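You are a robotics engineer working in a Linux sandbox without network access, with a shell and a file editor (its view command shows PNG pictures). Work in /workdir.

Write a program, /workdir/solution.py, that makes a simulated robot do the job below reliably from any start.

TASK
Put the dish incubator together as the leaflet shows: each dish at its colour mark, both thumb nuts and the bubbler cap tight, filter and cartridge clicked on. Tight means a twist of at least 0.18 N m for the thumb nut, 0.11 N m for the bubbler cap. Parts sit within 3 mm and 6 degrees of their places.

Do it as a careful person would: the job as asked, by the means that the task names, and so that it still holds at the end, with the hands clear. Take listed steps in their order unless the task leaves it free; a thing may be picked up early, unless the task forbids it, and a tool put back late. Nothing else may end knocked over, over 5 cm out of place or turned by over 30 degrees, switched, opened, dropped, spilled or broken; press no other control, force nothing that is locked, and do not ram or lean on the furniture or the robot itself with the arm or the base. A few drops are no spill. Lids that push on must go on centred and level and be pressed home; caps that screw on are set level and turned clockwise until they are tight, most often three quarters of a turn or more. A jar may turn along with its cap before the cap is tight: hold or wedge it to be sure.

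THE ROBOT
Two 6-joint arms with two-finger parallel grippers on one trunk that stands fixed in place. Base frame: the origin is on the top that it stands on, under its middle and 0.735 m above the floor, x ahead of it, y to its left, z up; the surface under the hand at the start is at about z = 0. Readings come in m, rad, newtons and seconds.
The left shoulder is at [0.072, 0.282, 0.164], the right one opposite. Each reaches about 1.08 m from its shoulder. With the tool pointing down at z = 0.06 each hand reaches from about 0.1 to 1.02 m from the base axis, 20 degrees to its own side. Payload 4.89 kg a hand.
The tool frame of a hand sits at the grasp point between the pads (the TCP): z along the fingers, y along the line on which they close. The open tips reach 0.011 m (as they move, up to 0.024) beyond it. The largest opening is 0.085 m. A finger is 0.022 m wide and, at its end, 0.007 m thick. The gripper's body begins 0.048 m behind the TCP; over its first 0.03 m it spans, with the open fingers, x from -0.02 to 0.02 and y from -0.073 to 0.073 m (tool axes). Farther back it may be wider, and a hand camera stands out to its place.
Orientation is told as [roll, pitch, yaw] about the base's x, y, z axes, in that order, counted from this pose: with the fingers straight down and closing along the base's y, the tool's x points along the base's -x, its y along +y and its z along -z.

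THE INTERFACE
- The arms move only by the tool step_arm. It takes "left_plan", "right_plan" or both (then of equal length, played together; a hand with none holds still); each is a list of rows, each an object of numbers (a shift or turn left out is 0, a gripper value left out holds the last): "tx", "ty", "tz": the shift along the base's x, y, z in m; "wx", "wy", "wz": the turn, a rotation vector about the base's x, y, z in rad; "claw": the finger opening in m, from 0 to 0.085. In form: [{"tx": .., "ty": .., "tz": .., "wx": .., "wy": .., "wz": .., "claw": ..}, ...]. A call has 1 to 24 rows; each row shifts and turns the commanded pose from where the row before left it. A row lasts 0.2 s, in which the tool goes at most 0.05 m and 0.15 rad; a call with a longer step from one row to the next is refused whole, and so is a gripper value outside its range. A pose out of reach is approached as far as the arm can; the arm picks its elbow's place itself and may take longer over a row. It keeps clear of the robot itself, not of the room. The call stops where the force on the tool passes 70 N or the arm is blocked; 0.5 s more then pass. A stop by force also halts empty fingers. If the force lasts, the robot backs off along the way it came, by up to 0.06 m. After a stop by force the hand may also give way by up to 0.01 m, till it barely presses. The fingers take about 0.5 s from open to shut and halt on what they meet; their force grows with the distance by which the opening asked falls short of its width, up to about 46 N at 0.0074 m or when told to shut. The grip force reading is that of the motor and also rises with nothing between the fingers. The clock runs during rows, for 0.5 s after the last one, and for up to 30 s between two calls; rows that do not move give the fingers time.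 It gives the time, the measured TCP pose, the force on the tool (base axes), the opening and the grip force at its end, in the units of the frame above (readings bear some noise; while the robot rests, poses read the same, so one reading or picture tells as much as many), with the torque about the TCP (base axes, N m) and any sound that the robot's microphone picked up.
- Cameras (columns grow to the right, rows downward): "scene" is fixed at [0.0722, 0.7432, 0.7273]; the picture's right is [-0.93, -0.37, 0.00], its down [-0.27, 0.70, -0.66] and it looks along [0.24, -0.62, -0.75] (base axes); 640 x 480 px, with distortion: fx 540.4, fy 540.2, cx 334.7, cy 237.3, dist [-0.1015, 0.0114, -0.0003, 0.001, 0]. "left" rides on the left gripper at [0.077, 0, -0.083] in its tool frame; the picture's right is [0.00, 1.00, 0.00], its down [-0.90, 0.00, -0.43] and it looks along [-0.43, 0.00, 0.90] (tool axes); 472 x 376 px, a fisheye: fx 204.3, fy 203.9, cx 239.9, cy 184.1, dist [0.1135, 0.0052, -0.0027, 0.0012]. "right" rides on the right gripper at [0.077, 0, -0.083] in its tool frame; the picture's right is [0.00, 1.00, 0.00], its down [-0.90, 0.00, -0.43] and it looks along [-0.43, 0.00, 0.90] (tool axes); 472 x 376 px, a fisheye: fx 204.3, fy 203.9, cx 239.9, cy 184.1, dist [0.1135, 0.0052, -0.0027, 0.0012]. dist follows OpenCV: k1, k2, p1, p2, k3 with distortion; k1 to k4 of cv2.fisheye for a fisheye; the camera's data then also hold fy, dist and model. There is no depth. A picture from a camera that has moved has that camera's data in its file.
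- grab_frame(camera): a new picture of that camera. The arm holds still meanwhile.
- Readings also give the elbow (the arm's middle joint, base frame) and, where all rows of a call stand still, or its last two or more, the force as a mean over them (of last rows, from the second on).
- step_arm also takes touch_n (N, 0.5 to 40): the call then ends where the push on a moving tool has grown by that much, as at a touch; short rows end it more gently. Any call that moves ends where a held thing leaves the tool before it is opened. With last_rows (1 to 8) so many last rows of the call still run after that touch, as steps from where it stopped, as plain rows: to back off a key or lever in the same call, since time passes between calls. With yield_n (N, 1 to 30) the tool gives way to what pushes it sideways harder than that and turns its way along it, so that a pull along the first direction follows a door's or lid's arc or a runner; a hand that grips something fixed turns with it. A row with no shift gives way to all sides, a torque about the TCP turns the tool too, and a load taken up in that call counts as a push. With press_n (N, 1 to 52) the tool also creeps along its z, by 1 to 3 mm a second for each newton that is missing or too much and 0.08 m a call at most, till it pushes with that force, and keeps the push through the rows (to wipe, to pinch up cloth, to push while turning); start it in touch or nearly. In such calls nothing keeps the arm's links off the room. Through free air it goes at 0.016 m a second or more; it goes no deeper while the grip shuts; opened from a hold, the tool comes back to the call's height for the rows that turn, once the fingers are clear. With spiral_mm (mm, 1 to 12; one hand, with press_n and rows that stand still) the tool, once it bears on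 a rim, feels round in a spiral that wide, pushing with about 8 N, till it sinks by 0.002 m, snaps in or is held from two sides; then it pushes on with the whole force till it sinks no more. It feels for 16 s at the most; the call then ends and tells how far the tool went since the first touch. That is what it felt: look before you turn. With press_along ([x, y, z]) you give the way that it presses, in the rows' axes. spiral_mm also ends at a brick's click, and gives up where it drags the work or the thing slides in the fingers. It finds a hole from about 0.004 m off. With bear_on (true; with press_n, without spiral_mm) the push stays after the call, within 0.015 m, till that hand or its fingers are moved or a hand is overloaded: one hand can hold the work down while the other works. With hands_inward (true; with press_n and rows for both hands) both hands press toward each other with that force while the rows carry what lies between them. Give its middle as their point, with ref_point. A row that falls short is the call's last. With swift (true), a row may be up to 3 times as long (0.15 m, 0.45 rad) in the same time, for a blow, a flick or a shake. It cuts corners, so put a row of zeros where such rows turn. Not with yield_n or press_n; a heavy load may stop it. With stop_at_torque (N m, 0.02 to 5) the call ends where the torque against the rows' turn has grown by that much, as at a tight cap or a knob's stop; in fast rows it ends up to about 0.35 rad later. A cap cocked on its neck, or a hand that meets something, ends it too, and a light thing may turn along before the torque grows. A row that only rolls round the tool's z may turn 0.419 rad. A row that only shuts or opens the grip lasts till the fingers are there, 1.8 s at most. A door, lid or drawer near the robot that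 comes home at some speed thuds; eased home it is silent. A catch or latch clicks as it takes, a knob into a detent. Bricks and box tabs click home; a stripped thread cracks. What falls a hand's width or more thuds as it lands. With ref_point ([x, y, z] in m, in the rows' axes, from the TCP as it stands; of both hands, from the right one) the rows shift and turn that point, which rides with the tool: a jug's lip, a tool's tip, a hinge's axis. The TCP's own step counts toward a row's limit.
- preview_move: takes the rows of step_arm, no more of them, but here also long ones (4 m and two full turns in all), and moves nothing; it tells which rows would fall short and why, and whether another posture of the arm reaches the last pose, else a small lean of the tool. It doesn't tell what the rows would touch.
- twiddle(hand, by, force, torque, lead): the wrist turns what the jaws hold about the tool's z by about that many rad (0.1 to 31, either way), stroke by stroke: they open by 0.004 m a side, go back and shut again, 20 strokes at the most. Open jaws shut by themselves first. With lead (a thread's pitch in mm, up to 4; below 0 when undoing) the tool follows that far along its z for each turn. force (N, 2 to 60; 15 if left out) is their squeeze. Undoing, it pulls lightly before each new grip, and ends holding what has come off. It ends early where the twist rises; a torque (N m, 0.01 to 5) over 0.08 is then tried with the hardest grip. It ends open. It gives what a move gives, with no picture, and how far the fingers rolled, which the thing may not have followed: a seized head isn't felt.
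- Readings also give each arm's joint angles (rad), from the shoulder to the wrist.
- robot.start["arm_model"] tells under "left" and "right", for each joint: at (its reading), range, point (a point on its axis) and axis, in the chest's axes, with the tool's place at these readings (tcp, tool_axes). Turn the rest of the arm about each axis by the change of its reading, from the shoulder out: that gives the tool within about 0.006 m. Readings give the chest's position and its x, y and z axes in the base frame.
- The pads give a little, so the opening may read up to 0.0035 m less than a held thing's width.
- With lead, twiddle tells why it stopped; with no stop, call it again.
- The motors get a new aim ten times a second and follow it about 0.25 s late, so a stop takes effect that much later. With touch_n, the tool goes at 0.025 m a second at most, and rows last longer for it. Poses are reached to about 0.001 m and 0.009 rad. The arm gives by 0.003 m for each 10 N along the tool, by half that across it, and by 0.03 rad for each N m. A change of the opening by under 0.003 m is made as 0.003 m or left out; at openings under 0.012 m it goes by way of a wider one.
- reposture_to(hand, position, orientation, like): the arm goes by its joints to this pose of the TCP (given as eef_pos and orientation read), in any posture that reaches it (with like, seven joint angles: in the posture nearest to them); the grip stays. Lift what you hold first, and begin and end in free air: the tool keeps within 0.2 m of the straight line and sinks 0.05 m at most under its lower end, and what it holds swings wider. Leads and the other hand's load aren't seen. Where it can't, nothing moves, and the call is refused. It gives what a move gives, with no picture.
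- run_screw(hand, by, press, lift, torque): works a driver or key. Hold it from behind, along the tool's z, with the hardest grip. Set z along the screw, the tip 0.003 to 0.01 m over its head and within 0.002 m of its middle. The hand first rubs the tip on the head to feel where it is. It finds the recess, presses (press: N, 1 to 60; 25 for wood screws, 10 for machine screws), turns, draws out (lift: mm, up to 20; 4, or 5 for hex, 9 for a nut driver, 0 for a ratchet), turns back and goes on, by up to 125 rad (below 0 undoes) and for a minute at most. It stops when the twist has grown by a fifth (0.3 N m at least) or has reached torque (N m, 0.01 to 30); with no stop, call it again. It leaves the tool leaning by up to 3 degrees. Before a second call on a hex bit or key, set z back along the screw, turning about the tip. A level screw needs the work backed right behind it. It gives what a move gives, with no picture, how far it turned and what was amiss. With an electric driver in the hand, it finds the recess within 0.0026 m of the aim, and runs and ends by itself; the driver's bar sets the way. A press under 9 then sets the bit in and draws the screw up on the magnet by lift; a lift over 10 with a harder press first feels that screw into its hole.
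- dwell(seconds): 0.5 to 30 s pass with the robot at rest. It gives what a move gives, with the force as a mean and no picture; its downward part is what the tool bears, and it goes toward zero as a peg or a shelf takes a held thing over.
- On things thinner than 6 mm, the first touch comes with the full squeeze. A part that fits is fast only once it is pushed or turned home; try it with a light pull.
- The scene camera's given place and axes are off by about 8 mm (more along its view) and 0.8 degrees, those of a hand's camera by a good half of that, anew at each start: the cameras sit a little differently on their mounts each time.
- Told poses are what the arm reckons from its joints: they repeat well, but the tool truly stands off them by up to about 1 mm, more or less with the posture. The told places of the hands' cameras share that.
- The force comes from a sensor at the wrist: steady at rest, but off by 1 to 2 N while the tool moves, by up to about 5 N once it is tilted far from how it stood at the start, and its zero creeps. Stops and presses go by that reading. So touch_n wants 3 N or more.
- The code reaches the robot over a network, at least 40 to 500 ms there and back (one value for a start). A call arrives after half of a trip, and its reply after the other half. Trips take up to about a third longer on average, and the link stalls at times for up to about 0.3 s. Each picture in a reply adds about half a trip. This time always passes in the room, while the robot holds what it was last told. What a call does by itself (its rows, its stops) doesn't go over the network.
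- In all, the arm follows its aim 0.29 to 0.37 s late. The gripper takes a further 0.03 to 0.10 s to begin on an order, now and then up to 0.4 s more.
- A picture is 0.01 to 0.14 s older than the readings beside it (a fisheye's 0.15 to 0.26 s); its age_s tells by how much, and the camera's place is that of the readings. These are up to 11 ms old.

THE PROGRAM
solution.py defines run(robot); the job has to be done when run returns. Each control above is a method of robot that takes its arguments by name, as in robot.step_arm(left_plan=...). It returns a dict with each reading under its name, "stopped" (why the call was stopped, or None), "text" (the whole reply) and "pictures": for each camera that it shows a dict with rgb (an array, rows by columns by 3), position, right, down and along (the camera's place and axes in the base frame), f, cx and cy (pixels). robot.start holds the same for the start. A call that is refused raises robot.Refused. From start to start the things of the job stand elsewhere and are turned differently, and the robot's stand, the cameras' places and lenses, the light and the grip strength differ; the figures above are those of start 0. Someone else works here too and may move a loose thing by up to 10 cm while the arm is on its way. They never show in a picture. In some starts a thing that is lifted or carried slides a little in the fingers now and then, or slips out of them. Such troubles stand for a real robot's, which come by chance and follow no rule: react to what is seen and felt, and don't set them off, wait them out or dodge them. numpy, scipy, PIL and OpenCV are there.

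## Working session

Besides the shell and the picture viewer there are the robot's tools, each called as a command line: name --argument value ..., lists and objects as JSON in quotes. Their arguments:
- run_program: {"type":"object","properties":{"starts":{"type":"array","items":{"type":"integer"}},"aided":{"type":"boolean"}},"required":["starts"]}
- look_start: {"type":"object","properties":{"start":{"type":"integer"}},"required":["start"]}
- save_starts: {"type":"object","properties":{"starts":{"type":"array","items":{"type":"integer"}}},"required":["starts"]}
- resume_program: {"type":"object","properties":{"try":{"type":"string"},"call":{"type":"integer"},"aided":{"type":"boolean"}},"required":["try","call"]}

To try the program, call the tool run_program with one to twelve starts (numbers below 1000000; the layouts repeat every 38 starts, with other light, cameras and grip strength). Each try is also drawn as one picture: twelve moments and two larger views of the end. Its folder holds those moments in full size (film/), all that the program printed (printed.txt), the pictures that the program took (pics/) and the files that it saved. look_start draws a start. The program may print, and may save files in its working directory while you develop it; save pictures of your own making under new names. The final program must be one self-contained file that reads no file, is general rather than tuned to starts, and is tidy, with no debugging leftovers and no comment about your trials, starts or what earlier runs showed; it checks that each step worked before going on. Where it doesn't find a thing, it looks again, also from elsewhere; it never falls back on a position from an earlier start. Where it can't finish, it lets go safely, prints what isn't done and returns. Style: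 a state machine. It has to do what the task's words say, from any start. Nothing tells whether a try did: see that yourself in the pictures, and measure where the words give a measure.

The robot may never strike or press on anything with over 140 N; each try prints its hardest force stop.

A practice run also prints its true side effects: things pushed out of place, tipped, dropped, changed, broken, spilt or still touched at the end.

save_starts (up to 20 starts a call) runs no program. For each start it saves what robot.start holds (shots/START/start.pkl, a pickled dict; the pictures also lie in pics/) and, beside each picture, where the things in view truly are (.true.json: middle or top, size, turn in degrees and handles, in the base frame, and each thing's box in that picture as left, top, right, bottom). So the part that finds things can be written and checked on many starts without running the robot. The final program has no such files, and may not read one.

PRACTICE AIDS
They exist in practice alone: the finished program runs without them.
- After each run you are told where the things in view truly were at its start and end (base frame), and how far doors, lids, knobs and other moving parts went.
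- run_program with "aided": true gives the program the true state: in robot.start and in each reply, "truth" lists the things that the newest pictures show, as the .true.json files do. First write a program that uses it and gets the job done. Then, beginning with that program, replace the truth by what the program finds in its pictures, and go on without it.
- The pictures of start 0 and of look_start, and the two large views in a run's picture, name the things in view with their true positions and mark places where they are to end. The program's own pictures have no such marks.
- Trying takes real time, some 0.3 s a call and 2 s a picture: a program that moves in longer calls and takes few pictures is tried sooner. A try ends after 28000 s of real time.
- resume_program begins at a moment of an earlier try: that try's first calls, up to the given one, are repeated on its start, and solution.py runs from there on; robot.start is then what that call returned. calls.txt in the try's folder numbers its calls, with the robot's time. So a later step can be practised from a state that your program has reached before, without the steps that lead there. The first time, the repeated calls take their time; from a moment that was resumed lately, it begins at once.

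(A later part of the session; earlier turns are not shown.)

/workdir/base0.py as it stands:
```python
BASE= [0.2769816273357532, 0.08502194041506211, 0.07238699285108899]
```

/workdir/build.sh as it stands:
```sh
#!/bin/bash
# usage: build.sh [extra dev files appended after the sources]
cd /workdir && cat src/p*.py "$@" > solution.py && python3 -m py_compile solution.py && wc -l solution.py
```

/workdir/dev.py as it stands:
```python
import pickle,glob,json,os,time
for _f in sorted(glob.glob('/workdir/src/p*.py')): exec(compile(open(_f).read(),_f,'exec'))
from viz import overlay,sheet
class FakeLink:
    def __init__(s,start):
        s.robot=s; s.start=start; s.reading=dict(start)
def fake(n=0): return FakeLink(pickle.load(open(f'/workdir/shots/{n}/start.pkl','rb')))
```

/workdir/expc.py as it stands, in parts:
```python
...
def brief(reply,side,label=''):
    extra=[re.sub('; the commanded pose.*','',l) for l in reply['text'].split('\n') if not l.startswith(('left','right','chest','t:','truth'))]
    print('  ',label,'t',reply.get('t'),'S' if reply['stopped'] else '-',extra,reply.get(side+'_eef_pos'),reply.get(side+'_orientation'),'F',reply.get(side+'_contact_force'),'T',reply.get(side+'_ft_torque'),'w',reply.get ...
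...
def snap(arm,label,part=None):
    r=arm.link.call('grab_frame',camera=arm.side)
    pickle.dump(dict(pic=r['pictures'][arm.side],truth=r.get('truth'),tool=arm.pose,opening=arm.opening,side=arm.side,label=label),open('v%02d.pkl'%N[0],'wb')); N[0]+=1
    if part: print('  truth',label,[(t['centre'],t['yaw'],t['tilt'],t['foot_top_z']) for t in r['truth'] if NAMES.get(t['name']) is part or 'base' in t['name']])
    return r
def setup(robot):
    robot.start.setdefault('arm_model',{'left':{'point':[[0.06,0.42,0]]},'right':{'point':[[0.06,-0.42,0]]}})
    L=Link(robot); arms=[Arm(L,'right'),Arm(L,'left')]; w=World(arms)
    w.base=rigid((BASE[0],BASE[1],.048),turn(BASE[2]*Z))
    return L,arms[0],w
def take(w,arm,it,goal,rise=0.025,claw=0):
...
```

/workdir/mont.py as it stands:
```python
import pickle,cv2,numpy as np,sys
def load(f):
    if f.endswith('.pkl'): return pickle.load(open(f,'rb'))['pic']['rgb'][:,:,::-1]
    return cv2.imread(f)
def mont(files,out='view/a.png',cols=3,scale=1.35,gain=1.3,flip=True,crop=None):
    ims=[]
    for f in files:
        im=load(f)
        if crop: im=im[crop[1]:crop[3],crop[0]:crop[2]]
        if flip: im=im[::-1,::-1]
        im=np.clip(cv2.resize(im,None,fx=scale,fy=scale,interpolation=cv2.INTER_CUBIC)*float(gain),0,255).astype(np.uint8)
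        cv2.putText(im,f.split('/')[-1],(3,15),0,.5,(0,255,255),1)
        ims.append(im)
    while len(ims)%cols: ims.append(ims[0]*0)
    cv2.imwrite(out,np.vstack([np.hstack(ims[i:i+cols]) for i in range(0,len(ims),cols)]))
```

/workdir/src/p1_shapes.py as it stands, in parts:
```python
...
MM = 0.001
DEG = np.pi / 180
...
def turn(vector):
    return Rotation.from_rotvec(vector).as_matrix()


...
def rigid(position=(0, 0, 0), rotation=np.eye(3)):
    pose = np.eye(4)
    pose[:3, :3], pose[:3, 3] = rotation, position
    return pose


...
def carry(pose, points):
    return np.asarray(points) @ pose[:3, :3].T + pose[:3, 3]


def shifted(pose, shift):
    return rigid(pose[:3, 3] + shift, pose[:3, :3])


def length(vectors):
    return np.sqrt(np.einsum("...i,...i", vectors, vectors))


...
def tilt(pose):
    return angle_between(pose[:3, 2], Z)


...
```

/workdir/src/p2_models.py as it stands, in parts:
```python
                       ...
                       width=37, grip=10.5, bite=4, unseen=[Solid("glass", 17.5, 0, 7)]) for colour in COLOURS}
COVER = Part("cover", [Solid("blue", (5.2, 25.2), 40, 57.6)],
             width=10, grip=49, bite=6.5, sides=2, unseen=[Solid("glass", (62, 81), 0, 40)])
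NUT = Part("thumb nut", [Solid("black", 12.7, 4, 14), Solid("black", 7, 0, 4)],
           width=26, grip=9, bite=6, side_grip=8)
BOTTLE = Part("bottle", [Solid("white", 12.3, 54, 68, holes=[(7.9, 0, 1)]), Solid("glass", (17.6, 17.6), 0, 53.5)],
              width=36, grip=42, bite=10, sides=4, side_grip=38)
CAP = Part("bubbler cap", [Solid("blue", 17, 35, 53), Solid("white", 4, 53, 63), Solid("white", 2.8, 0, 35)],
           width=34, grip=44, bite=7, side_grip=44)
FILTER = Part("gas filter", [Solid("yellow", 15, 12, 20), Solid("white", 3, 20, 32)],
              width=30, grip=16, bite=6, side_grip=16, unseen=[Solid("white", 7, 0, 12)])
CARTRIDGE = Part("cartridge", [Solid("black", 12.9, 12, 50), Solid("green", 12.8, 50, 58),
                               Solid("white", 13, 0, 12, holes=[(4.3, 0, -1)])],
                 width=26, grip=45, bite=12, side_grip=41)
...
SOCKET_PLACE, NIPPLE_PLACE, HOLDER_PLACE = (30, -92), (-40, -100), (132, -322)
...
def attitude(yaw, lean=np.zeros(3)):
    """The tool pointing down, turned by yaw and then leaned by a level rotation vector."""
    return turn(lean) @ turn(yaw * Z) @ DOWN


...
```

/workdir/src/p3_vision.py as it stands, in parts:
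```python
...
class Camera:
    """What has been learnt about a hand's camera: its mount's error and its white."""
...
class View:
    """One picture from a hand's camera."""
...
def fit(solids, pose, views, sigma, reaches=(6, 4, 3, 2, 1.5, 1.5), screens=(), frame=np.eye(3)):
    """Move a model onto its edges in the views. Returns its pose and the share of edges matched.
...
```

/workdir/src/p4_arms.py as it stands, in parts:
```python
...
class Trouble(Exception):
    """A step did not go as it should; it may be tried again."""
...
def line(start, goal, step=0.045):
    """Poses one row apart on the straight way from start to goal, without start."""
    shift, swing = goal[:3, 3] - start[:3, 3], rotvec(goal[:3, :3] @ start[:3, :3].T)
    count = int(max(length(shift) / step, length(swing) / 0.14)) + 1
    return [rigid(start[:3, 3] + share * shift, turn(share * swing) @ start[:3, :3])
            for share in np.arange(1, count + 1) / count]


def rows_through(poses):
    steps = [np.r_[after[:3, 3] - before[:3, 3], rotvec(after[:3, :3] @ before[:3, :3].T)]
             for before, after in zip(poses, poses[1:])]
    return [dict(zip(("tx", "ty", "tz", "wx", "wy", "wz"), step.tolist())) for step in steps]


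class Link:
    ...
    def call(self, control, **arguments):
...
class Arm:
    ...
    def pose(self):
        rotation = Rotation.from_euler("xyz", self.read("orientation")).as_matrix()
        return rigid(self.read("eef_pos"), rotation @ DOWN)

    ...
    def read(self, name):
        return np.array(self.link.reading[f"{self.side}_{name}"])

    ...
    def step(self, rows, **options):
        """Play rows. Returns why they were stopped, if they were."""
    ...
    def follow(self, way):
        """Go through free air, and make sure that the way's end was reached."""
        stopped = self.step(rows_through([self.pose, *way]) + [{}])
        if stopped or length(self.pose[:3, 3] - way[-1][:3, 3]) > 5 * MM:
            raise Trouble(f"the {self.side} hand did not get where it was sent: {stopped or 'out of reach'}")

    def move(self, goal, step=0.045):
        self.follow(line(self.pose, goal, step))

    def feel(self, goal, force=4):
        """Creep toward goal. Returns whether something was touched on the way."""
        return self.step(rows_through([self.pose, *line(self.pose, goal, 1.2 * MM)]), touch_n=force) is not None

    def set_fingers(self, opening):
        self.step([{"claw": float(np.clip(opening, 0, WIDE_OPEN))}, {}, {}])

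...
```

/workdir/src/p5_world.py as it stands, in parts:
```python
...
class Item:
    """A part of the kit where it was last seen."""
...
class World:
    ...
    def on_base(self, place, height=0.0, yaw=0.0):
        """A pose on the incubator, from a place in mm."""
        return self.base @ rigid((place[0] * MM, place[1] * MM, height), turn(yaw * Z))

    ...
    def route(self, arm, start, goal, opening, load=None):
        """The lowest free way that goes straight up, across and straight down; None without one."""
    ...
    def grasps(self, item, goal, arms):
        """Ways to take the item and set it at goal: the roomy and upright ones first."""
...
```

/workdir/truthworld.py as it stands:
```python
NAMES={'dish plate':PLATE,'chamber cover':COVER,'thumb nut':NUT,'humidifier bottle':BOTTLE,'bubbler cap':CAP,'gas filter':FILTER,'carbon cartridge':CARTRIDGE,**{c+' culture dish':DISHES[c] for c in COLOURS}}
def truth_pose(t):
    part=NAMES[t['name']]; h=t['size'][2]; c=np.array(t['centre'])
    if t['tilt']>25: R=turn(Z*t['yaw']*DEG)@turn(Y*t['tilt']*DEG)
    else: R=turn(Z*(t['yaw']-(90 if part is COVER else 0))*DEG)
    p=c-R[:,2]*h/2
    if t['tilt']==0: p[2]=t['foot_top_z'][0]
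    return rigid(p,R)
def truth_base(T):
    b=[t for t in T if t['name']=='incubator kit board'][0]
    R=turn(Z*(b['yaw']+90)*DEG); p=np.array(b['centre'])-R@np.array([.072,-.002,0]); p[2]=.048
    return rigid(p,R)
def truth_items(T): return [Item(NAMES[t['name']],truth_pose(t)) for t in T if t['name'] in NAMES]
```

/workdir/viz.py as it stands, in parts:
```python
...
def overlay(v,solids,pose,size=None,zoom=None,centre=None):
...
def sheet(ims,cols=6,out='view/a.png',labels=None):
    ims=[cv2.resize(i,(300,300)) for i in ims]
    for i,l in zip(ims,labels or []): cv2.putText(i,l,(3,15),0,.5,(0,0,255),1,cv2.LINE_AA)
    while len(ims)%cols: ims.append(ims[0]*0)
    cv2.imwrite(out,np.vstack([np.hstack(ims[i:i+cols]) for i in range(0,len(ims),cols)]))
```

resume_program --try "010_start0" --call 137 --aided true

```text
start 0: the program ran to its end; ended at 540 s after 27 calls; force stops 0; side effects: none; picture: runs/011_start0/film.png
truly, at the start (base frame, m): dish plate middle [0.219, 0.294, 0.015], turned 157.0 degrees; dish plate middle [0.256, 0.41, 0.015], turned 101.0 degrees; blue culture dish middle [0.263, -0.174, 0.015], turned -86.0 degrees; red culture dish middle [0.323, -0.105, 0.015], turned -86.0 degrees; green culture dish middle [0.327, -0.169, 0.015], turned -86.0 degrees; yellow culture dish middle [0.258, -0.109, 0.015], turned -86.0 degrees; chamber cover middle [0.4, 0.342, 0.037], turned -86.0 degrees; humidifier bottle middle [0.405, 0.18, 0.042], turned 88.0 degrees; thumb nut middle [0.268, -0.241, 0.015], turned -86.0 degrees; thumb nut middle [0.313, -0.256, 0.015], turned 166.0 degrees; bubbler cap middle [0.454, -0.237, 0.025], turned 28.0 degrees; gas filter middle [0.382, -0.18, 0.024], turned -95.0 degrees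; carbon cartridge middle [0.514, -0.15, 0.021], turned 64.0 degrees; incubator leaflet middle [0.618, 0.108, 0.133], turned -86.0 degrees; incubator kit board middle [0.349, 0.088, 0.023], turned -86.0 degrees
truly, at the end (base frame, m): dish plate middle [0.269, 0.178, 0.055], turned 94.0 degrees; dish plate middle [0.276, 0.092, 0.055], turned 94.0 degrees; blue culture dish middle [0.295, 0.18, 0.064], turned -56.0 degrees; red culture dish middle [0.302, 0.094, 0.064], turned -95.0 degrees; green culture dish middle [0.244, 0.176, 0.064], turned -75.0 degrees; yellow culture dish middle [0.25, 0.09, 0.064], turned 165.0 degrees; chamber cover middle [0.274, 0.134, 0.077], turned -86.0 degrees; humidifier bottle middle [0.314, -0.005, 0.082], turned 94.0 degrees; thumb nut middle [0.317, 0.137, 0.096], turned -85.0 degrees; thumb nut middle [0.229, 0.131, 0.093], turned 167.0 degrees; bubbler cap middle [0.463, -0.252, 0.025], turned -58.0 degrees; gas filter middle [0.382, -0.181, 0.024], turned -95.0 degrees; carbon cartridge middle [0.511, -0.149, 0.021], turned 150.0 degrees; incubator leaflet middle [0.618, 0.108, 0.133], turned -86.0 degrees; incubator kit board middle [0.349, 0.088, 0.023], turned -86.0 degrees; incubator base middle [0.277, 0.082, 0.055], turned -86.0 degrees
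   nut t 499.8 - [] [0.2291, 0.131, 0.1132] [-0.005, 0.003, 0.738] F [0.4, -1.8, 2.0] T [0.03, 0.01, -0.04] w 0.0252 45.8
creep [(0.705, 0.18), (0.665, 0.22), (0.628, 0.21), (0.59, 0.2), (0.55, 0.35), (0.514, 0.44)]
  truth nut [([0.317, 0.137, 0.096], -85.0, 0, [0.089, 0.103]), ([0.229, 0.131, 0.093], 167.0, 0, [0.086, 0.1]), ([0.277, 0.082, 0.055], -86.0, 0, [0.008, 0.102])]
bottle lean 0.0 0.0 0.010399999999999996 0.0104
   grip t 520.7 - [] [0.4051, 0.18, 0.0636] [0.0, -0.002, -0.037] F [-0.1, -0.9, 1.0] T [0.08, 0.01, 0.02] w 0.0341 46.2
  truth above bottle [([0.313, -0.006, 0.116], 94.0, 0, [0.082, 0.15]), ([0.277, 0.082, 0.055], -86.0, 0, [0.008, 0.102])]
touch True [-0.06  0.87  0.45]
    t 530.4 S ['stopped in row 21 (right hand): the force on the tool changed by as much as was asked'] [0.3135, -0.0044, 0.1036] [-0.002, 0.0, 0.074] F [0.8, 0.1, 1.0] T [0.03, 0.1, 0.02] w 0.0341 45.7
  truth after [([0.314, -0.005, 0.082], 94.0, 0, [0.048, 0.116]), ([0.277, 0.082, 0.055], -86.0, 0, [0.008, 0.102])]
  truth look [([0.463, -0.252, 0.025], -58.0, 90, [0.002, 0.049]), ([0.277, 0.082, 0.055], -86.0, 0, [0.008, 0.102])]
  truth look [([0.511, -0.149, 0.021], 150.0, 90, [0.005, 0.036]), ([0.277, 0.082, 0.055], -86.0, 0, [0.008, 0.102])]
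```

```bash
cd /workdir && cat > t3.py <<'E'
from dev import *
cam=Camera()
def V(f):
    d=pickle.load(open(f,'rb')); return View(d['pic'],cam,d['tool'],d['opening'])
fs=sorted(glob.glob('runs/011_start0/v*.pkl')); print(fs)
cap=rigid((0.463,-0.252,0.025),turn(30*DEG*Z)@turn(90*DEG*Y))@rigid((0,0,-0.0315))
car=rigid((0.511,-0.1485,0.021),turn(62*DEG*Z)@turn(90*DEG*Y))@rigid((0,0,-0.029))
ims=[]
for part,p,f in ((CAP,cap,fs[-2]),(CARTRIDGE,car,fs[-1])):
    v=V(f); q,s=fit(part.shown,p,[v],[.005,.005,.001,.05,.05,.3],(8,6,4,3,2,1.5))
    print(s,carry(q,(0,0,.03)).round(4),np.degrees(np.arctan2(q[1,2],q[0,2])),tilt(q)/DEG); ims.append(overlay(v,part.shown,q,size=110))
ims.append(overlay(V(fs[3]),BOTTLE.shown,rigid((.314,-.005,.048),turn(4*DEG*Z))))
ims.append(overlay(V(fs[2]),BOTTLE.shown,rigid((.313,-.006,.082),turn(4*DEG*Z))))
sheet(ims,4)
E
python3 t3.py; tail -2 runs/011_start0/calls.txt
```

```text
['runs/011_start0/v00.pkl', 'runs/011_start0/v01.pkl', 'runs/011_start0/v02.pkl', 'runs/011_start0/v03.pkl', 'runs/011_start0/v04.pkl', 'runs/011_start0/v05.pkl']
0.6193857127988429 [ 0.4597 -0.2561  0.0237] 31.980069051064966 88.78531713650425
0.6961915401589776 [ 0.5098 -0.1519  0.0175] 60.06103323358467 96.5648010035931
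163 539.3 s step_arm
164 539.5 s grab_frame
```

View /workdir/view/a.png

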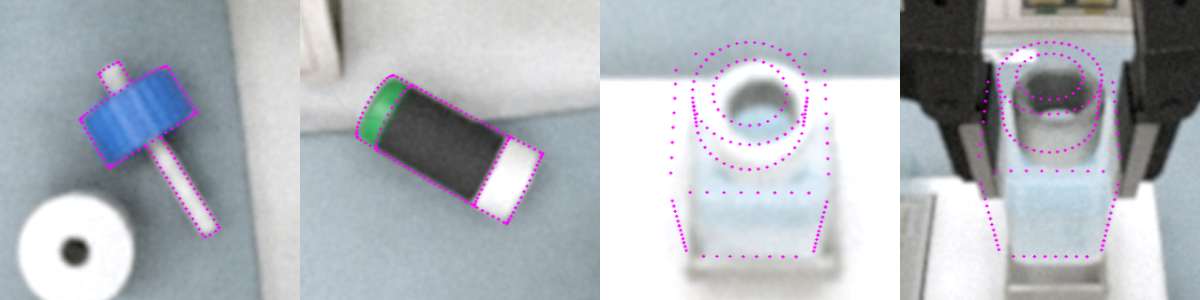

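```bash
cd /workdir && sed -i 's/width=36, grip=42/width=34, grip=42/; s/width=10, grip=49/width=12, grip=49/; s/width=26, grip=9, bite=6/width=25.4, grip=9, bite=5/; s/Solid("glass", (62, 81), 0, 40)/Solid("glass", (62, 81), 0, 38)/; s/Solid("blue", (5.2, 25.2), 40, 57.6)/Solid("blue", (5.2, 25.2), 38, 57.6)/' src/p2_models.py && cat > exp9.py <<'E'
def creep(L,arm,n,d=-0.04):
    out=[]
    for k in range(n):
        r=L.call('step_arm',right_plan=[{'wz':d},{},{},{}]); out.append((round(r['right_orientation'][2],3),r['right_ft_torque'][2],r['right_contact_force'][2]))
        if abs(out[-1][1])>0.3: break
    print('creep',out)
def run(robot):
    L,arm,w=setup(robot)
    w.base=shifted(w.base,(0,-0.0007,0))
    cap=rigid((0.463,-0.252,0.025),turn(32*DEG*Z)@turn(90*DEG*Y))@rigid((0,0,-0.0315))
    car=rigid((0.511,-0.1485,0.021),turn(60*DEG*Z)@turn(90*DEG*Y))@rigid((0,0,-0.029))
    bottle=rigid((0.3138,-0.0048,0.048),turn(4*DEG*Z))
    w.items=[Item(COVER,w.on_base((0,50))),Item(BOTTLE,bottle),Item(CAP,cap),Item(FILTER,rigid((0.382,-0.1805,0.008))),Item(CARTRIDGE,car)]
    it=w.items[2]; goal=shifted(bottle,0.018*Z)
    g=take(w,arm,it,goal,0.06)
    arm.move(shifted(g.place.tool,0.020*Z),0.01); snap(arm,'near',CAP)
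    print('touch',arm.feel(shifted(g.place.tool,-0.006*Z)),((arm.pose-g.place.tool)[:3,3]/MM).round(2)); brief(L.reading,arm.side); snap(arm,'touch',CAP)
    arm.set_fingers(g.place.opening); arm.move(shifted(arm.pose,0.06*Z)); r=snap(arm,'after',CAP)
    t=[t for t in r['truth'] if t['name']=='bubbler cap'][0]
    it.pose=rigid(np.array(t['centre'])-0.0315*Z)
    g=next(w.grasps(it,it.pose,[arm]))
    arm.follow(w.route(arm,arm.pose,shifted(g.pick.tool,0.07*Z),0.085)); arm.set_fingers(g.pick.opening); snap(arm,'hover',CAP)
    arm.move(g.pick.tool,0.02); arm.set_fingers(0); brief(L.reading,arm.side,'grip')
    print('touch',arm.feel(shifted(g.pick.tool,-0.01*Z)),((arm.pose-g.pick.tool)[:3,3]/MM).round(2)); snap(arm,'pressed',CAP)
    for k in range(6):
        r=L.call('twiddle',hand='right',by=3.14,force=15,torque=0.15,lead=2.5); brief(r,arm.side,'twiddle'); snap(arm,'tw',CAP)
        if r['stopped']: break
    arm.set_fingers(0); brief(L.reading,'right'); creep(L,arm,8); arm.set_fingers(0.054); arm.move(shifted(arm.pose,0.07*Z)); snap(arm,'after',CAP)
E
./build.sh truthworld.py base0.py expc.py exp9.py
```

```text
889 solution.py
```

resume_program --try "011_start0" --call 163 --aided true

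```text
start 0: the program ran to its end; ended at 704 s after 41 calls; force stops 0; side effects: none; picture: runs/012_start0/film.png
truly, at the start (base frame, m): dish plate middle [0.219, 0.294, 0.015], turned 157.0 degrees; dish plate middle [0.256, 0.41, 0.015], turned 101.0 degrees; blue culture dish middle [0.263, -0.174, 0.015], turned -86.0 degrees; red culture dish middle [0.323, -0.105, 0.015], turned -86.0 degrees; green culture dish middle [0.327, -0.169, 0.015], turned -86.0 degrees; yellow culture dish middle [0.258, -0.109, 0.015], turned -86.0 degrees; chamber cover middle [0.4, 0.342, 0.037], turned -86.0 degrees; humidifier bottle middle [0.405, 0.18, 0.042], turned 88.0 degrees; thumb nut middle [0.268, -0.241, 0.015], turned -86.0 degrees; thumb nut middle [0.313, -0.256, 0.015], turned 166.0 degrees; bubbler cap middle [0.454, -0.237, 0.025], turned 28.0 degrees; gas filter middle [0.382, -0.18, 0.024], turned -95.0 degrees; carbon cartridge middle [0.514, -0.15, 0.021], turned 64.0 degrees; incubator leaflet middle [0.618, 0.108, 0.133], turned -86.0 degrees; incubator kit board middle [0.349, 0.088, 0.023], turned -86.0 degrees
truly, at the end (base frame, m): dish plate middle [0.269, 0.178, 0.055], turned 94.0 degrees; dish plate middle [0.276, 0.092, 0.055], turned 94.0 degrees; blue culture dish middle [0.295, 0.18, 0.064], turned -56.0 degrees; red culture dish middle [0.302, 0.094, 0.064], turned -95.0 degrees; green culture dish middle [0.244, 0.176, 0.064], turned -75.0 degrees; yellow culture dish middle [0.25, 0.09, 0.064], turned 165.0 degrees; chamber cover middle [0.274, 0.134, 0.077], turned -86.0 degrees; humidifier bottle middle [0.313, -0.005, 0.082], turned 91.0 degrees; thumb nut middle [0.317, 0.137, 0.096],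 turned -85.0 degrees; thumb nut middle [0.229, 0.131, 0.093], turned 167.0 degrees; bubbler cap middle [0.313, -0.005, 0.099], turned -30.0 degrees; gas filter middle [0.382, -0.18, 0.024], turned -95.0 degrees; carbon cartridge middle [0.511, -0.149, 0.021], turned 150.0 degrees; incubator base middle [0.277, 0.082, 0.055], turned -86.0 degrees; incubator kit board middle [0.349, 0.088, 0.023], turned -86.0 degrees; incubator leaflet middle [0.618, 0.108, 0.133], turned -86.0 degrees
7, 0.14]), ([0.277, 0.082, 0.055], -86.0, 0, [0.008, 0.102])]
  truth hover [([0.314, -0.005, 0.108], -27.0, 0, [0.077, 0.14]), ([0.277, 0.082, 0.055], -86.0, 0, [0.008, 0.102])]
   grip t 569.5 - [] [0.3142, -0.0046, 0.1369] [0.002, 0.0, 0.871] F [0.0, -0.6, 3.5] T [0.02, 0.06, 0.02] w 0.0335 45.9
touch True [0.2  0.5  0.04]
  truth pressed [([0.314, -0.005, 0.108], -26.0, 0, [0.077, 0.14]), ([0.277, 0.082, 0.055], -86.0, 0, [0.008, 0.102])]
   twiddle t 589.6 - ['fingers rolled: 3.142', 'strokes: 3'] [0.3135, -0.0053, 0.1354] [0.0, -0.005, 0.873] F [0.2, -0.1, 0.5] T [0.01, 0.03, 0.02] w 0.0504 0.0
  truth tw [([0.313, -0.005, 0.107], 154.0, 0, [0.075, 0.138]), ([0.277, 0.082, 0.055], -86.0, 0, [0.008, 0.102])]
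   twiddle t 608.9 - ['fingers rolled: 3.142', 'strokes: 3'] [0.313, -0.0061, 0.1345] [-0.003, -0.011, 0.871] F [0.8, -0.1, 0.4] T [0.0, 0.13, 0.02] w 0.0504 0.1
  truth tw [([0.313, -0.005, 0.105], -26.0, 0, [0.074, 0.137]), ([0.277, 0.082, 0.055], -86.0, 0, [0.008, 0.102])]
   twiddle t 627.9 - ['fingers rolled: 3.142', 'strokes: 3'] [0.3129, -0.006, 0.1335] [-0.002, -0.011, 0.874] F [0.8, 0.5, 0.3] T [-0.06, 0.12, 0.01] w 0.0504 0.0
  truth tw [([0.313, -0.005, 0.104], 155.0, 0, [0.072, 0.135]), ([0.277, 0.082, 0.055], -86.0, 0, [0.008, 0.102])]
   twiddle t 646.6 - ['fingers rolled: 3.142', 'strokes: 3'] [0.3132, -0.0067, 0.1327] [-0.001, -0.007, 0.871] F [0.5, 0.0, 0.7] T [0.01, 0.08, 0.02] w 0.0504 0.1
  truth tw [([0.313, -0.005, 0.102], -24.0, 0, [0.071, 0.134]), ([0.277, 0.082, 0.055], -86.0, 0, [0.008, 0.102])]
   twiddle t 665.3 - ['fingers rolled: 3.142', 'strokes: 3'] [0.3124, -0.0056, 0.1318] [0.004, -0.007, 0.873] F [1.3, 0.0, 0.4] T [0.0, 0.18, 0.02] w 0.0504 0.0
  truth tw [([0.313, -0.005, 0.101], 157.0, 0, [0.069, 0.132]), ([0.277, 0.082, 0.055], -86.0, 0, [0.008, 0.102])]
   twiddle t 691.7 S ['fingers rolled: 2.793', 'strokes: 4', 'stopped: the twist at the wrist rose to the torque asked for'] [0.3126, -0.0055, 0.1306] [0.003, -0.008, 0.857] F [1.0, -0.5, -0.2] T [0.07, 0.15, 0.03] w 0.0507 0.0
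  truth tw [([0.313, -0.005, 0.099], -23.0, 0, [0.068, 0.131]), ([0.277, 0.082, 0.055], -86.0, 0, [0.008, 0.102])]
    t 693.6 - [] [0.3126, -0.0055, 0.1308] [0.003, -0.008, 0.857] F [1.0, -0.4, 0.3] T [0.07, 0.16, 0.01] w 0.0341 45.3
creep [(0.82, 0.04, 0.2), (0.789, 0.22, 0.6), (0.747, 0.21, -0.1), (0.724, 0.78, 0.7)]
  truth after [([0.313, -0.005, 0.099], -30.0, 0, [0.068, 0.131]), ([0.277, 0.082, 0.055], -86.0, 0, [0.008, 0.102])]
```

```bash
cd /workdir && head -8 runs/012_start0/printed.txt | cut -c1-250; tail -2 runs/012_start0/calls.txt; python3 - <<'E'
import glob
from mont import mont
fs=sorted(glob.glob('runs/012_start0/v*.pkl'))
mont([fs[i] for i in (0,1,3,4,5,len(fs)-1)],gain=1.2,crop=(86,40,386,280),scale=2)
E
```

```text
bubbler cap lean 30.00000000003924 59.99999999993071 0.0053387325287892785 0.010000481610468907
   grip t 547.5 - [] [0.4869, -0.2365, 0.0366] [0.002, 0.525, 0.562] F [0.6, -0.1, -2.4] T [-0.07, 0.21, 0.0] w 0.0343 45.5
  truth above bubbler cap [([0.314, -0.005, 0.157], -26.0, 1, [0.126, 0.189]), ([0.277, 0.082, 0.055], -86.0, 0, [0.008, 0.102])]
  truth near [([0.313, -0.006, 0.117], -26.0, 1, [0.085, 0.148]), ([0.277, 0.082, 0.055], -86.0, 0, [0.008, 0.102])]
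touch True [-0.02 -0.7  15.63]
    t 557.0 S ['stopped in row 7 (right hand): the force on the tool changed by as much as was asked'] [0.3146, -0.0172, 0.1414] [0.007, -1.047, 1.64] F [-0.3, 1.0, 0.2] T [-0.02, -0.01, 0.03] w 0.0343 45.4
  truth touch [([0.314, -0.006, 0.113], -26.0, 1, [0.081, 0.144]), ([0.277, 0.082, 0.055], -86.0, 0, [0.008, 0.102])]
  truth after [([0.314, -0.005, 0.108], -27.0, 0, [0.077, 0.14]), ([0.277, 0.082, 0.055], -86.0, 0, [0.008, 0.102])]
203 703.3 s step_arm
204 703.5 s grab_frame
```

View /workdir/view/a.png

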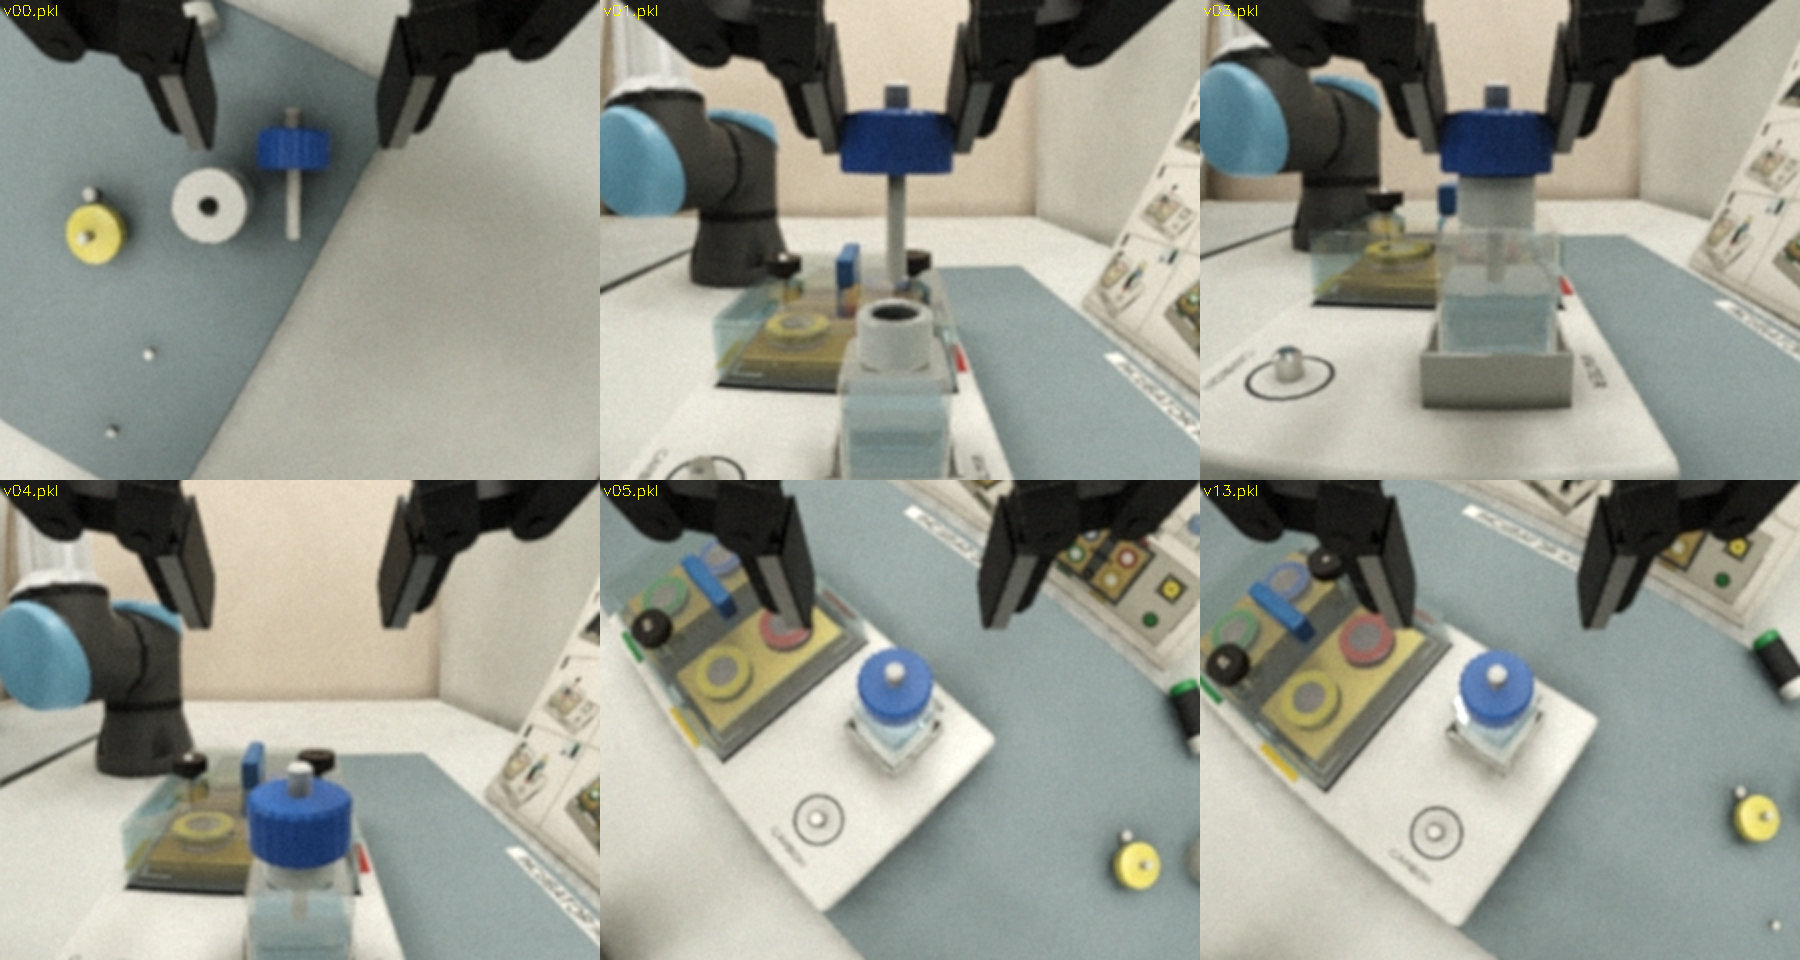

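```bash
cd /workdir && cat > exp10.py <<'E'
def push(L,arm,g,part,n=14):
    for k in range(n):
        r=L.call('step_arm',right_plan=[{'tz':-0.001},{},{},{}]); print('   z %.1f'%((arm.pose-g.place.tool)[2,3]/MM),r['right_contact_force'],[l for l in r['text'].split('\n') if not l.startswith(('left','right','chest','t:','truth'))])
        if r['right_contact_force'][2]>45: break
    snap(arm,'pushed',part)
def run(robot):
    L,arm,w=setup(robot)
    w.base=shifted(w.base,(0,-0.0007,0))
    car=rigid((0.511,-0.1485,0.021),turn(60*DEG*Z)@turn(90*DEG*Y))@rigid((0,0,-0.029))
    bottle=rigid((0.313,-0.005,0.048),turn(1*DEG*Z))
    w.items=[Item(COVER,w.on_base((0,50))),Item(BOTTLE,bottle),Item(CAP,shifted(bottle,0.02*Z)),Item(FILTER,rigid((0.382,-0.1803,0.008))),Item(CARTRIDGE,car)]
    it=w.items[3]; goal=shifted(bottle,0.073*Z)
    g=take(w,arm,it,goal,0.03)
    arm.move(shifted(g.place.tool,0.015*Z),0.01)
    print('touch',arm.feel(shifted(g.place.tool,-0.004*Z)),((arm.pose-g.place.tool)[:3,3]/MM).round(2)); brief(L.reading,arm.side); snap(arm,'touch',FILTER)
    push(L,arm,g,FILTER,20)
    arm.set_fingers(g.place.opening); arm.move(shifted(arm.pose,0.06*Z)); snap(arm,'after',FILTER); it.pose=goal
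    it=w.items[4]; goal=rigid((0.43,-0.08,0.008))
    g=take(w,arm,it,goal,0.03)
    arm.move(shifted(g.place.tool,0.008*Z),0.01)
    print('touch',arm.feel(shifted(g.place.tool,-0.004*Z)),((arm.pose-g.place.tool)[:3,3]/MM).round(2)); brief(L.reading,arm.side)
    arm.set_fingers(g.place.opening); arm.move(shifted(arm.pose,0.06*Z)); r=snap(arm,'stood',CARTRIDGE)
    t=[t for t in r['truth'] if t['name']=='carbon cartridge'][0]
    it.pose=rigid(np.array(t['centre'])-0.029*Z); goal=w.on_base(NIPPLE_PLACE)
    g=take(w,arm,it,goal,0.03)
    arm.move(shifted(g.place.tool,0.015*Z),0.01)
    print('touch',arm.feel(shifted(g.place.tool,-0.004*Z)),((arm.pose-g.place.tool)[:3,3]/MM).round(2)); brief(L.reading,arm.side); snap(arm,'touch',CARTRIDGE)
    brief(L.call('step_arm',right_plan=[{}]*5,press_n=35,spiral_mm=3),arm.side,'spiral'); snap(arm,'spiral',CARTRIDGE);print(((arm.pose-g.place.tool)[:3,3]/MM).round(2))
    arm.set_fingers(g.place.opening); arm.move(shifted(arm.pose,0.06*Z)); snap(arm,'after',CARTRIDGE)
E
./build.sh truthworld.py base0.py expc.py exp10.py
```

```text
890 solution.py
```

resume_program --try "012_start0" --call 203 --aided true

```text
start 0: the program crashed; ended at 756 s after 33 calls; force stops 0; side effects: none; picture: runs/013_start0/film.png
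truly, at the start (base frame, m): dish plate middle [0.219, 0.294, 0.015], turned 157.0 degrees; dish plate middle [0.256, 0.41, 0.015], turned 101.0 degrees; blue culture dish middle [0.263, -0.174, 0.015], turned -86.0 degrees; red culture dish middle [0.323, -0.105, 0.015], turned -86.0 degrees; green culture dish middle [0.327, -0.169, 0.015], turned -86.0 degrees; yellow culture dish middle [0.258, -0.109, 0.015], turned -86.0 degrees; chamber cover middle [0.4, 0.342, 0.037], turned -86.0 degrees; humidifier bottle middle [0.405, 0.18, 0.042], turned 88.0 degrees; thumb nut middle [0.268, -0.241, 0.015], turned -86.0 degrees; thumb nut middle [0.313, -0.256, 0.015], turned 166.0 degrees; bubbler cap middle [0.454, -0.237, 0.025], turned 28.0 degrees; gas filter middle [0.382, -0.18, 0.024], turned -95.0 degrees; carbon cartridge middle [0.514, -0.15, 0.021], turned 64.0 degrees; incubator leaflet middle [0.618, 0.108, 0.133], turned -86.0 degrees; incubator kit board middle [0.349, 0.088, 0.023], turned -86.0 degrees
truly, at the end (base frame, m): dish plate middle [0.269, 0.178, 0.055], turned 94.0 degrees; dish plate middle [0.276, 0.092, 0.055], turned 94.0 degrees; blue culture dish middle [0.295, 0.18, 0.064], turned -56.0 degrees; red culture dish middle [0.302, 0.094, 0.064], turned -95.0 degrees; green culture dish middle [0.244, 0.176, 0.064], turned -75.0 degrees; yellow culture dish middle [0.25, 0.09, 0.064], turned 165.0 degrees; chamber cover middle [0.274, 0.134, 0.077], turned -86.0 degrees; humidifier bottle middle [0.314, -0.004, 0.082], turned 94.0 degrees; thumb nut middle [0.317, 0.138, 0.096], turned -85.0 degrees; thumb nut middle [0.229, 0.131, 0.093], turned 167.0 degrees; bubbler cap middle [0.314, -0.004, 0.099], turned -27.0 degrees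; gas filter middle [0.314, -0.004, 0.137], turned -94.0 degrees; carbon cartridge middle [0.511, -0.149, 0.021], turned 150.0 degrees; incubator base middle [0.277, 0.082, 0.055], turned -86.0 degrees; incubator kit board middle [0.349, 0.088, 0.023], turned -86.0 degrees; incubator leaflet middle [0.618, 0.108, 0.133], turned -86.0 degrees
gas filter lean 0.0 0.0 0.010164769520104856 0.01016476952010488
   grip t 711.2 - [] [0.3818, -0.1808, 0.0413] [-0.002, 0.002, 0.876] F [1.1, -0.8, 0.6] T [0.1, 0.16, 0.01] w 0.0296 45.4
  truth above gas filter [([0.313, -0.004, 0.167], -94.0, 0, [0.151, 0.183]), ([0.277, 0.082, 0.055], -86.0, 0, [0.008, 0.102])]
touch True [0.5  0.1  8.27]
    t 718.5 S ['stopped in row 9 (right hand): the force on the tool changed by as much as was asked'] [0.3135, -0.0049, 0.163] [0.0, 0.001, 0.887] F [0.4, -0.4, 2.0] T [0.01, 0.09, 0.02] w 0.0296 45.5
  truth touch [([0.314, -0.004, 0.146], -95.0, 0, [0.13, 0.162]), ([0.277, 0.082, 0.055], -86.0, 0, [0.008, 0.102])]
   z 8.3 [0.2, -0.4, 3.7] []
   z 8.2 [-0.5, -0.6, 6.4] []
   z 8.2 [-0.3, -1.1, 8.9] []
   z 8.1 [-1.0, -1.6, 11.6] []
   z 8.1 [-1.4, -1.9, 13.9] []
   z 8.0 [-1.7, -2.5, 16.6] []
   z 0.9 [0.8, 0.2, 1.0] []
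   z 0.6 [1.2, 0.2, 2.9] []
   z 0.6 [0.7, 0.0, 3.9] []
   z 0.5 [0.5, -0.3, 6.4] []
   z 0.4 [0.5, -0.6, 8.6] []
   z 0.3 [-0.1, -1.4, 11.5] []
   z 0.3 [0.9, -0.9, 13.4] []
   z 0.2 [-0.5, -2.0, 16.2] []
   z 0.2 [0.2, -1.8, 18.2] []
   z 0.1 [0.1, -2.1, 21.0] []
   z 0.1 [-0.3, -2.5, 23.4] []
   z 0.1 [-1.1, -1.2, 25.5] []
   z -1.1 [-1.6, -3.9, 26.5] ['heard: snap']
   z -1.2 [-1.3, -3.7, 28.3] []
  truth pushed [([0.314, -0.004, 0.137], -95.0, 0, [0.121, 0.153]), ([0.277, 0.082, 0.055], -86.0, 0, [0.008, 0.102])]
Traceback (most recent call last):
  File "solution.py", line 878, in run
    arm.set_fingers(g.place.opening); arm.move(shifted(arm.pose,0.06*Z)); snap(arm,'after',FILTER); it.pose=goal
                                      ~~~~~~~~^^^^^^^^^^^^^^^^^^^^^^^^^^
  File "solution.py", line 656, in move
    self.follow(line(self.pose, goal, step))
    ~~~~~~~~~~~^^^^^^^^^^^^^^^^^^^^^^^^^^^^^
  File "solution.py", line 653, in follow
    raise Trouble(f"the {self.side} hand did not get where it was sent: {stopped or 'out of reach'}")
<run_path>.Trouble: the right hand did not get where it was sent: out of reach
```

```bash
cd /workdir && python3 - <<'E'
s=open('src/p4_arms.py').read()
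s=s.replace('''        stopped = self.step(rows_through([self.pose, *way]) + [{}])
        if stopped or length(self.pose[:3, 3] - way[-1][:3, 3]) > 5 * MM:
            raise Trouble(f"the {self.side} hand did not get where it was sent: {stopped or 'out of reach'}")
''','''        goal = way[-1]
        for _ in range(3):
            stopped = self.step(rows_through([self.pose, *way]) + [{}])
            miss = length(self.pose[:3, 3] - goal[:3, 3])
            if stopped or miss > 20 * MM:
                break
            if miss < 1.5 * MM:
                return
            way = line(self.pose, goal)
        if stopped or miss > 4 * MM:
            raise Trouble(f"the {self.side} hand did not get where it was sent: {stopped or 'out of reach'}")
''')
open('src/p4_arms.py','w').write(s)
s=open('exp10.py').read()
s=s.replace("    push(L,arm,g,FILTER,20)\n","    click(L,arm,g,FILTER)\n")
s=s.replace("    brief(L.call('step_arm',right_plan=[{}]*5,press_n=35,spiral_mm=3),arm.side,'spiral'); snap(arm,'spiral',CARTRIDGE);print(((arm.pose-g.place.tool)[:3,3]/MM).round(2))\n","    click(L,arm,g,CARTRIDGE)\n")
s+='''
    p=rigid((0.229,0.1307,0.1135),attitude(0.74)); arm.follow(w.route(arm,arm.pose,p,0.046)); arm.set_fingers(0)
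    for t in (0.4,0.6,0.9): brief(L.call('step_arm',right_plan=[{'wz':-0.02}]*20+[{}]*3,stop_at_torque=t),'right','tq')
    snap(arm,'nut',NUT)
def click(L,arm,g,part):
    z=lambda:((arm.pose-g.place.tool)[:3,3]/MM).round(2)
    brief(L.call('step_arm',right_plan=[{}]*3,press_n=9,spiral_mm=3),arm.side,'spiral'); print(z())
    brief(L.call('step_arm',right_plan=[{}]*3),arm.side,'still'); print(z()); snap(arm,'spiral',part)
    for f in (20,32,45):
        r=L.call('step_arm',right_plan=[{}]*10,press_n=f); brief(r,arm.side,'press%d'%f); print(z(),r.get('heard'))
        if 'heard' in r: break
    brief(L.call('step_arm',right_plan=[{}]*3),arm.side,'still'); print(z()); snap(arm,'pressed',part)
    brief(L.call('step_arm',right_plan=[{'tz':0.0005}]*24,touch_n=4),arm.side,'pull'); print(z()); snap(arm,'pulled',part)
    arm.set_fingers(g.place.opening); print('opened',z())
'''
open('exp10.py','w').write(s)
E
./build.sh truthworld.py base0.py expc.py exp10.py
```

```text
912 solution.py
```

resume_program --try "012_start0" --call 203 --aided true

```text
start 0: the program crashed; ended at 738 s after 23 calls; force stops 0; side effects: none; picture: runs/014_start0/film.png
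truly, at the start (base frame, m): dish plate middle [0.219, 0.294, 0.015], turned 157.0 degrees; dish plate middle [0.256, 0.41, 0.015], turned 101.0 degrees; blue culture dish middle [0.263, -0.174, 0.015], turned -86.0 degrees; red culture dish middle [0.323, -0.105, 0.015], turned -86.0 degrees; green culture dish middle [0.327, -0.169, 0.015], turned -86.0 degrees; yellow culture dish middle [0.258, -0.109, 0.015], turned -86.0 degrees; chamber cover middle [0.4, 0.342, 0.037], turned -86.0 degrees; humidifier bottle middle [0.405, 0.18, 0.042], turned 88.0 degrees; thumb nut middle [0.268, -0.241, 0.015], turned -86.0 degrees; thumb nut middle [0.313, -0.256, 0.015], turned 166.0 degrees; bubbler cap middle [0.454, -0.237, 0.025], turned 28.0 degrees; gas filter middle [0.382, -0.18, 0.024], turned -95.0 degrees; carbon cartridge middle [0.514, -0.15, 0.021], turned 64.0 degrees; incubator leaflet middle [0.618, 0.108, 0.133], turned -86.0 degrees; incubator kit board middle [0.349, 0.088, 0.023], turned -86.0 degrees
truly, at the end (base frame, m): dish plate middle [0.269, 0.178, 0.055], turned 94.0 degrees; dish plate middle [0.276, 0.092, 0.055], turned 94.0 degrees; blue culture dish middle [0.295, 0.18, 0.064], turned -56.0 degrees; red culture dish middle [0.302, 0.094, 0.064], turned -95.0 degrees; green culture dish middle [0.244, 0.176, 0.064], turned -75.0 degrees; yellow culture dish middle [0.25, 0.09, 0.064], turned 165.0 degrees; chamber cover middle [0.274, 0.134, 0.077], turned -86.0 degrees; humidifier bottle middle [0.314, -0.004, 0.082], turned 93.0 degrees; thumb nut middle [0.317, 0.138, 0.096], turned -85.0 degrees; thumb nut middle [0.229, 0.131, 0.093], turned 167.0 degrees; bubbler cap middle [0.314, -0.004, 0.099], turned -28.0 degrees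; gas filter middle [0.314, -0.004, 0.137], turned -94.0 degrees; carbon cartridge middle [0.511, -0.149, 0.021], turned 150.0 degrees; incubator base middle [0.277, 0.082, 0.055], turned -86.0 degrees; incubator kit board middle [0.349, 0.088, 0.023], turned -86.0 degrees; incubator leaflet middle [0.618, 0.108, 0.133], turned -86.0 degrees
.4 S ['stopped in row 8 (right hand): the force on the tool changed by as much as was asked'] [0.3134, -0.0048, 0.164] [0.002, -0.003, 0.888] F [0.6, -0.4, 2.1] T [0.04, 0.11, 0.03] w 0.0296 45.8
  truth touch [([0.314, -0.004, 0.146], -94.0, 0, [0.13, 0.162]), ([0.277, 0.082, 0.055], -86.0, 0, [0.008, 0.102])]
   spiral t 722.1 S ['the right tool went since the first touch: [-0.0004, -0.0007, -0.0081]', 'stopped in row 3 (right hand): it sank and bears again, or is held from two sides'] [0.313, -0.0054, 0.1558] [0.0, -0.003, 0.888] F [0.6, 0.3, 2.3] T [-0.07, 0.11, 0.02] w 0.0296 45.9
[ 0.   -0.4   1.07]
   still t 723.6 - [] [0.3131, -0.0053, 0.1558] [0.0, -0.003, 0.888] F [0.7, 0.4, 1.6] T [-0.07, 0.11, 0.02] w 0.0296 45.7
[ 0.1  -0.3   1.07]
  truth spiral [([0.314, -0.005, 0.138], -94.0, 0, [0.122, 0.154]), ([0.277, 0.082, 0.055], -86.0, 0, [0.008, 0.102])]
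   press20 t 726.7 - [] [0.3135, -0.0049, 0.1554] [-0.001, -0.007, 0.888] F [-0.7, -2.2, 20.4] T [-0.16, 0.16, 0.02] w 0.0296 45.4
[0.5  0.1  0.67] None
   press32 t 729.5 - ['heard: snap'] [0.3135, -0.005, 0.154] [-0.002, -0.009, 0.89] F [-2.3, -4.7, 32.4] T [-0.13, 0.24, 0.05] w 0.0296 45.7
[ 0.5   0.   -0.73] snap
   still t 731.0 - [] [0.3135, -0.0049, 0.154] [-0.002, -0.009, 0.89] F [-1.9, -4.1, 32.0] T [-0.15, 0.23, 0.06] w 0.0296 45.6
[ 0.5   0.1  -0.73]
  truth pressed [([0.314, -0.004, 0.137], -94.0, 0, [0.121, 0.153]), ([0.277, 0.082, 0.055], -86.0, 0, [0.008, 0.102])]
   pull t 732.3 S ['stopped in row 2 (right hand): the force on the tool changed by as much as was asked'] [0.3134, -0.0051, 0.1543] [-0.002, -0.01, 0.89] F [1.3, -0.3, 1.5] T [0.07, 0.15, 0.04] w 0.0296 46.1
[ 0.4  -0.1  -0.43]
  truth pulled [([0.314, -0.004, 0.137], -94.0, 0, [0.121, 0.153]), ([0.277, 0.082, 0.055], -86.0, 0, [0.008, 0.102])]
opened [ 0.5  -0.1  -0.53]
  truth after [([0.314, -0.004, 0.137], -94.0, 0, [0.121, 0.153]), ([0.277, 0.082, 0.055], -86.0, 0, [0.008, 0.102])]
Traceback (most recent call last):
  File "solution.py", line 888, in run
    g=take(w,arm,it,goal,0.03)
  File "solution.py", line 863, in take
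    g=next(w.grasps(it,goal,[arm])); print(it.part.name,'lean',length(yaw_and_lean(g.pick.tool)[1])/DEG,length(yaw_and_lean(g.place.tool)[1])/DEG,g.pick.gap,g.place.gap)
StopIteration
```

```bash
cd /workdir && sed 's/, (\[0.27[0-9], 0.08[0-9], 0.055.*//' runs/014_start0/printed.txt | cut -c1-260 | head -44
```

```text
gas filter lean 0.0 0.0 0.010164769520104856 0.01016476952010488
   grip t 711.3 - [] [0.3815, -0.1807, 0.0418] [-0.002, 0.002, 0.873] F [0.8, -0.4, 0.2] T [0.08, 0.13, 0.01] w 0.0296 45.5
  truth above gas filter [([0.313, -0.004, 0.166], -94.0, 0, [0.15, 0.183])
touch True [0.4  0.2  9.27]
    t 718.4 S ['stopped in row 8 (right hand): the force on the tool changed by as much as was asked'] [0.3134, -0.0048, 0.164] [0.002, -0.003, 0.888] F [0.6, -0.4, 2.1] T [0.04, 0.11, 0.03] w 0.0296 45.8
  truth touch [([0.314, -0.004, 0.146], -94.0, 0, [0.13, 0.162])
   spiral t 722.1 S ['the right tool went since the first touch: [-0.0004, -0.0007, -0.0081]', 'stopped in row 3 (right hand): it sank and bears again, or is held from two sides'] [0.313, -0.0054, 0.1558] [0.0, -0.003, 0.888] F [0.6, 0.3, 2.3] T [-0.07, 0.11, 
[ 0.   -0.4   1.07]
   still t 723.6 - [] [0.3131, -0.0053, 0.1558] [0.0, -0.003, 0.888] F [0.7, 0.4, 1.6] T [-0.07, 0.11, 0.02] w 0.0296 45.7
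[ 0.1  -0.3   1.07]
  truth spiral [([0.314, -0.005, 0.138], -94.0, 0, [0.122, 0.154])
   press20 t 726.7 - [] [0.3135, -0.0049, 0.1554] [-0.001, -0.007, 0.888] F [-0.7, -2.2, 20.4] T [-0.16, 0.16, 0.02] w 0.0296 45.4
[0.5  0.1  0.67] None
   press32 t 729.5 - ['heard: snap'] [0.3135, -0.005, 0.154] [-0.002, -0.009, 0.89] F [-2.3, -4.7, 32.4] T [-0.13, 0.24, 0.05] w 0.0296 45.7
[ 0.5   0.   -0.73] snap
   still t 731.0 - [] [0.3135, -0.0049, 0.154] [-0.002, -0.009, 0.89] F [-1.9, -4.1, 32.0] T [-0.15, 0.23, 0.06] w 0.0296 45.6
[ 0.5   0.1  -0.73]
  truth pressed [([0.314, -0.004, 0.137], -94.0, 0, [0.121, 0.153])
   pull t 732.3 S ['stopped in row 2 (right hand): the force on the tool changed by as much as was asked'] [0.3134, -0.0051, 0.1543] [-0.002, -0.01, 0.89] F [1.3, -0.3, 1.5] T [0.07, 0.15, 0.04] w 0.0296 46.1
[ 0.4  -0.1  -0.43]
  truth pulled [([0.314, -0.004, 0.137], -94.0, 0, [0.121, 0.153])
opened [ 0.5  -0.1  -0.53]
  truth after [([0.314, -0.004, 0.137], -94.0, 0, [0.121, 0.153])
Traceback (most recent call last):
  File "solution.py", line 888, in run
    g=take(w,arm,it,goal,0.03)
  File "solution.py", line 863, in take
    g=next(w.grasps(it,goal,[arm])); print(it.part.name,'lean',length(yaw_and_lean(g.pick.tool)[1])/DEG,length(yaw_and_lean(g.place.tool)[1])/DEG,g.pick.gap,g.place.gap)
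StopIteration
```

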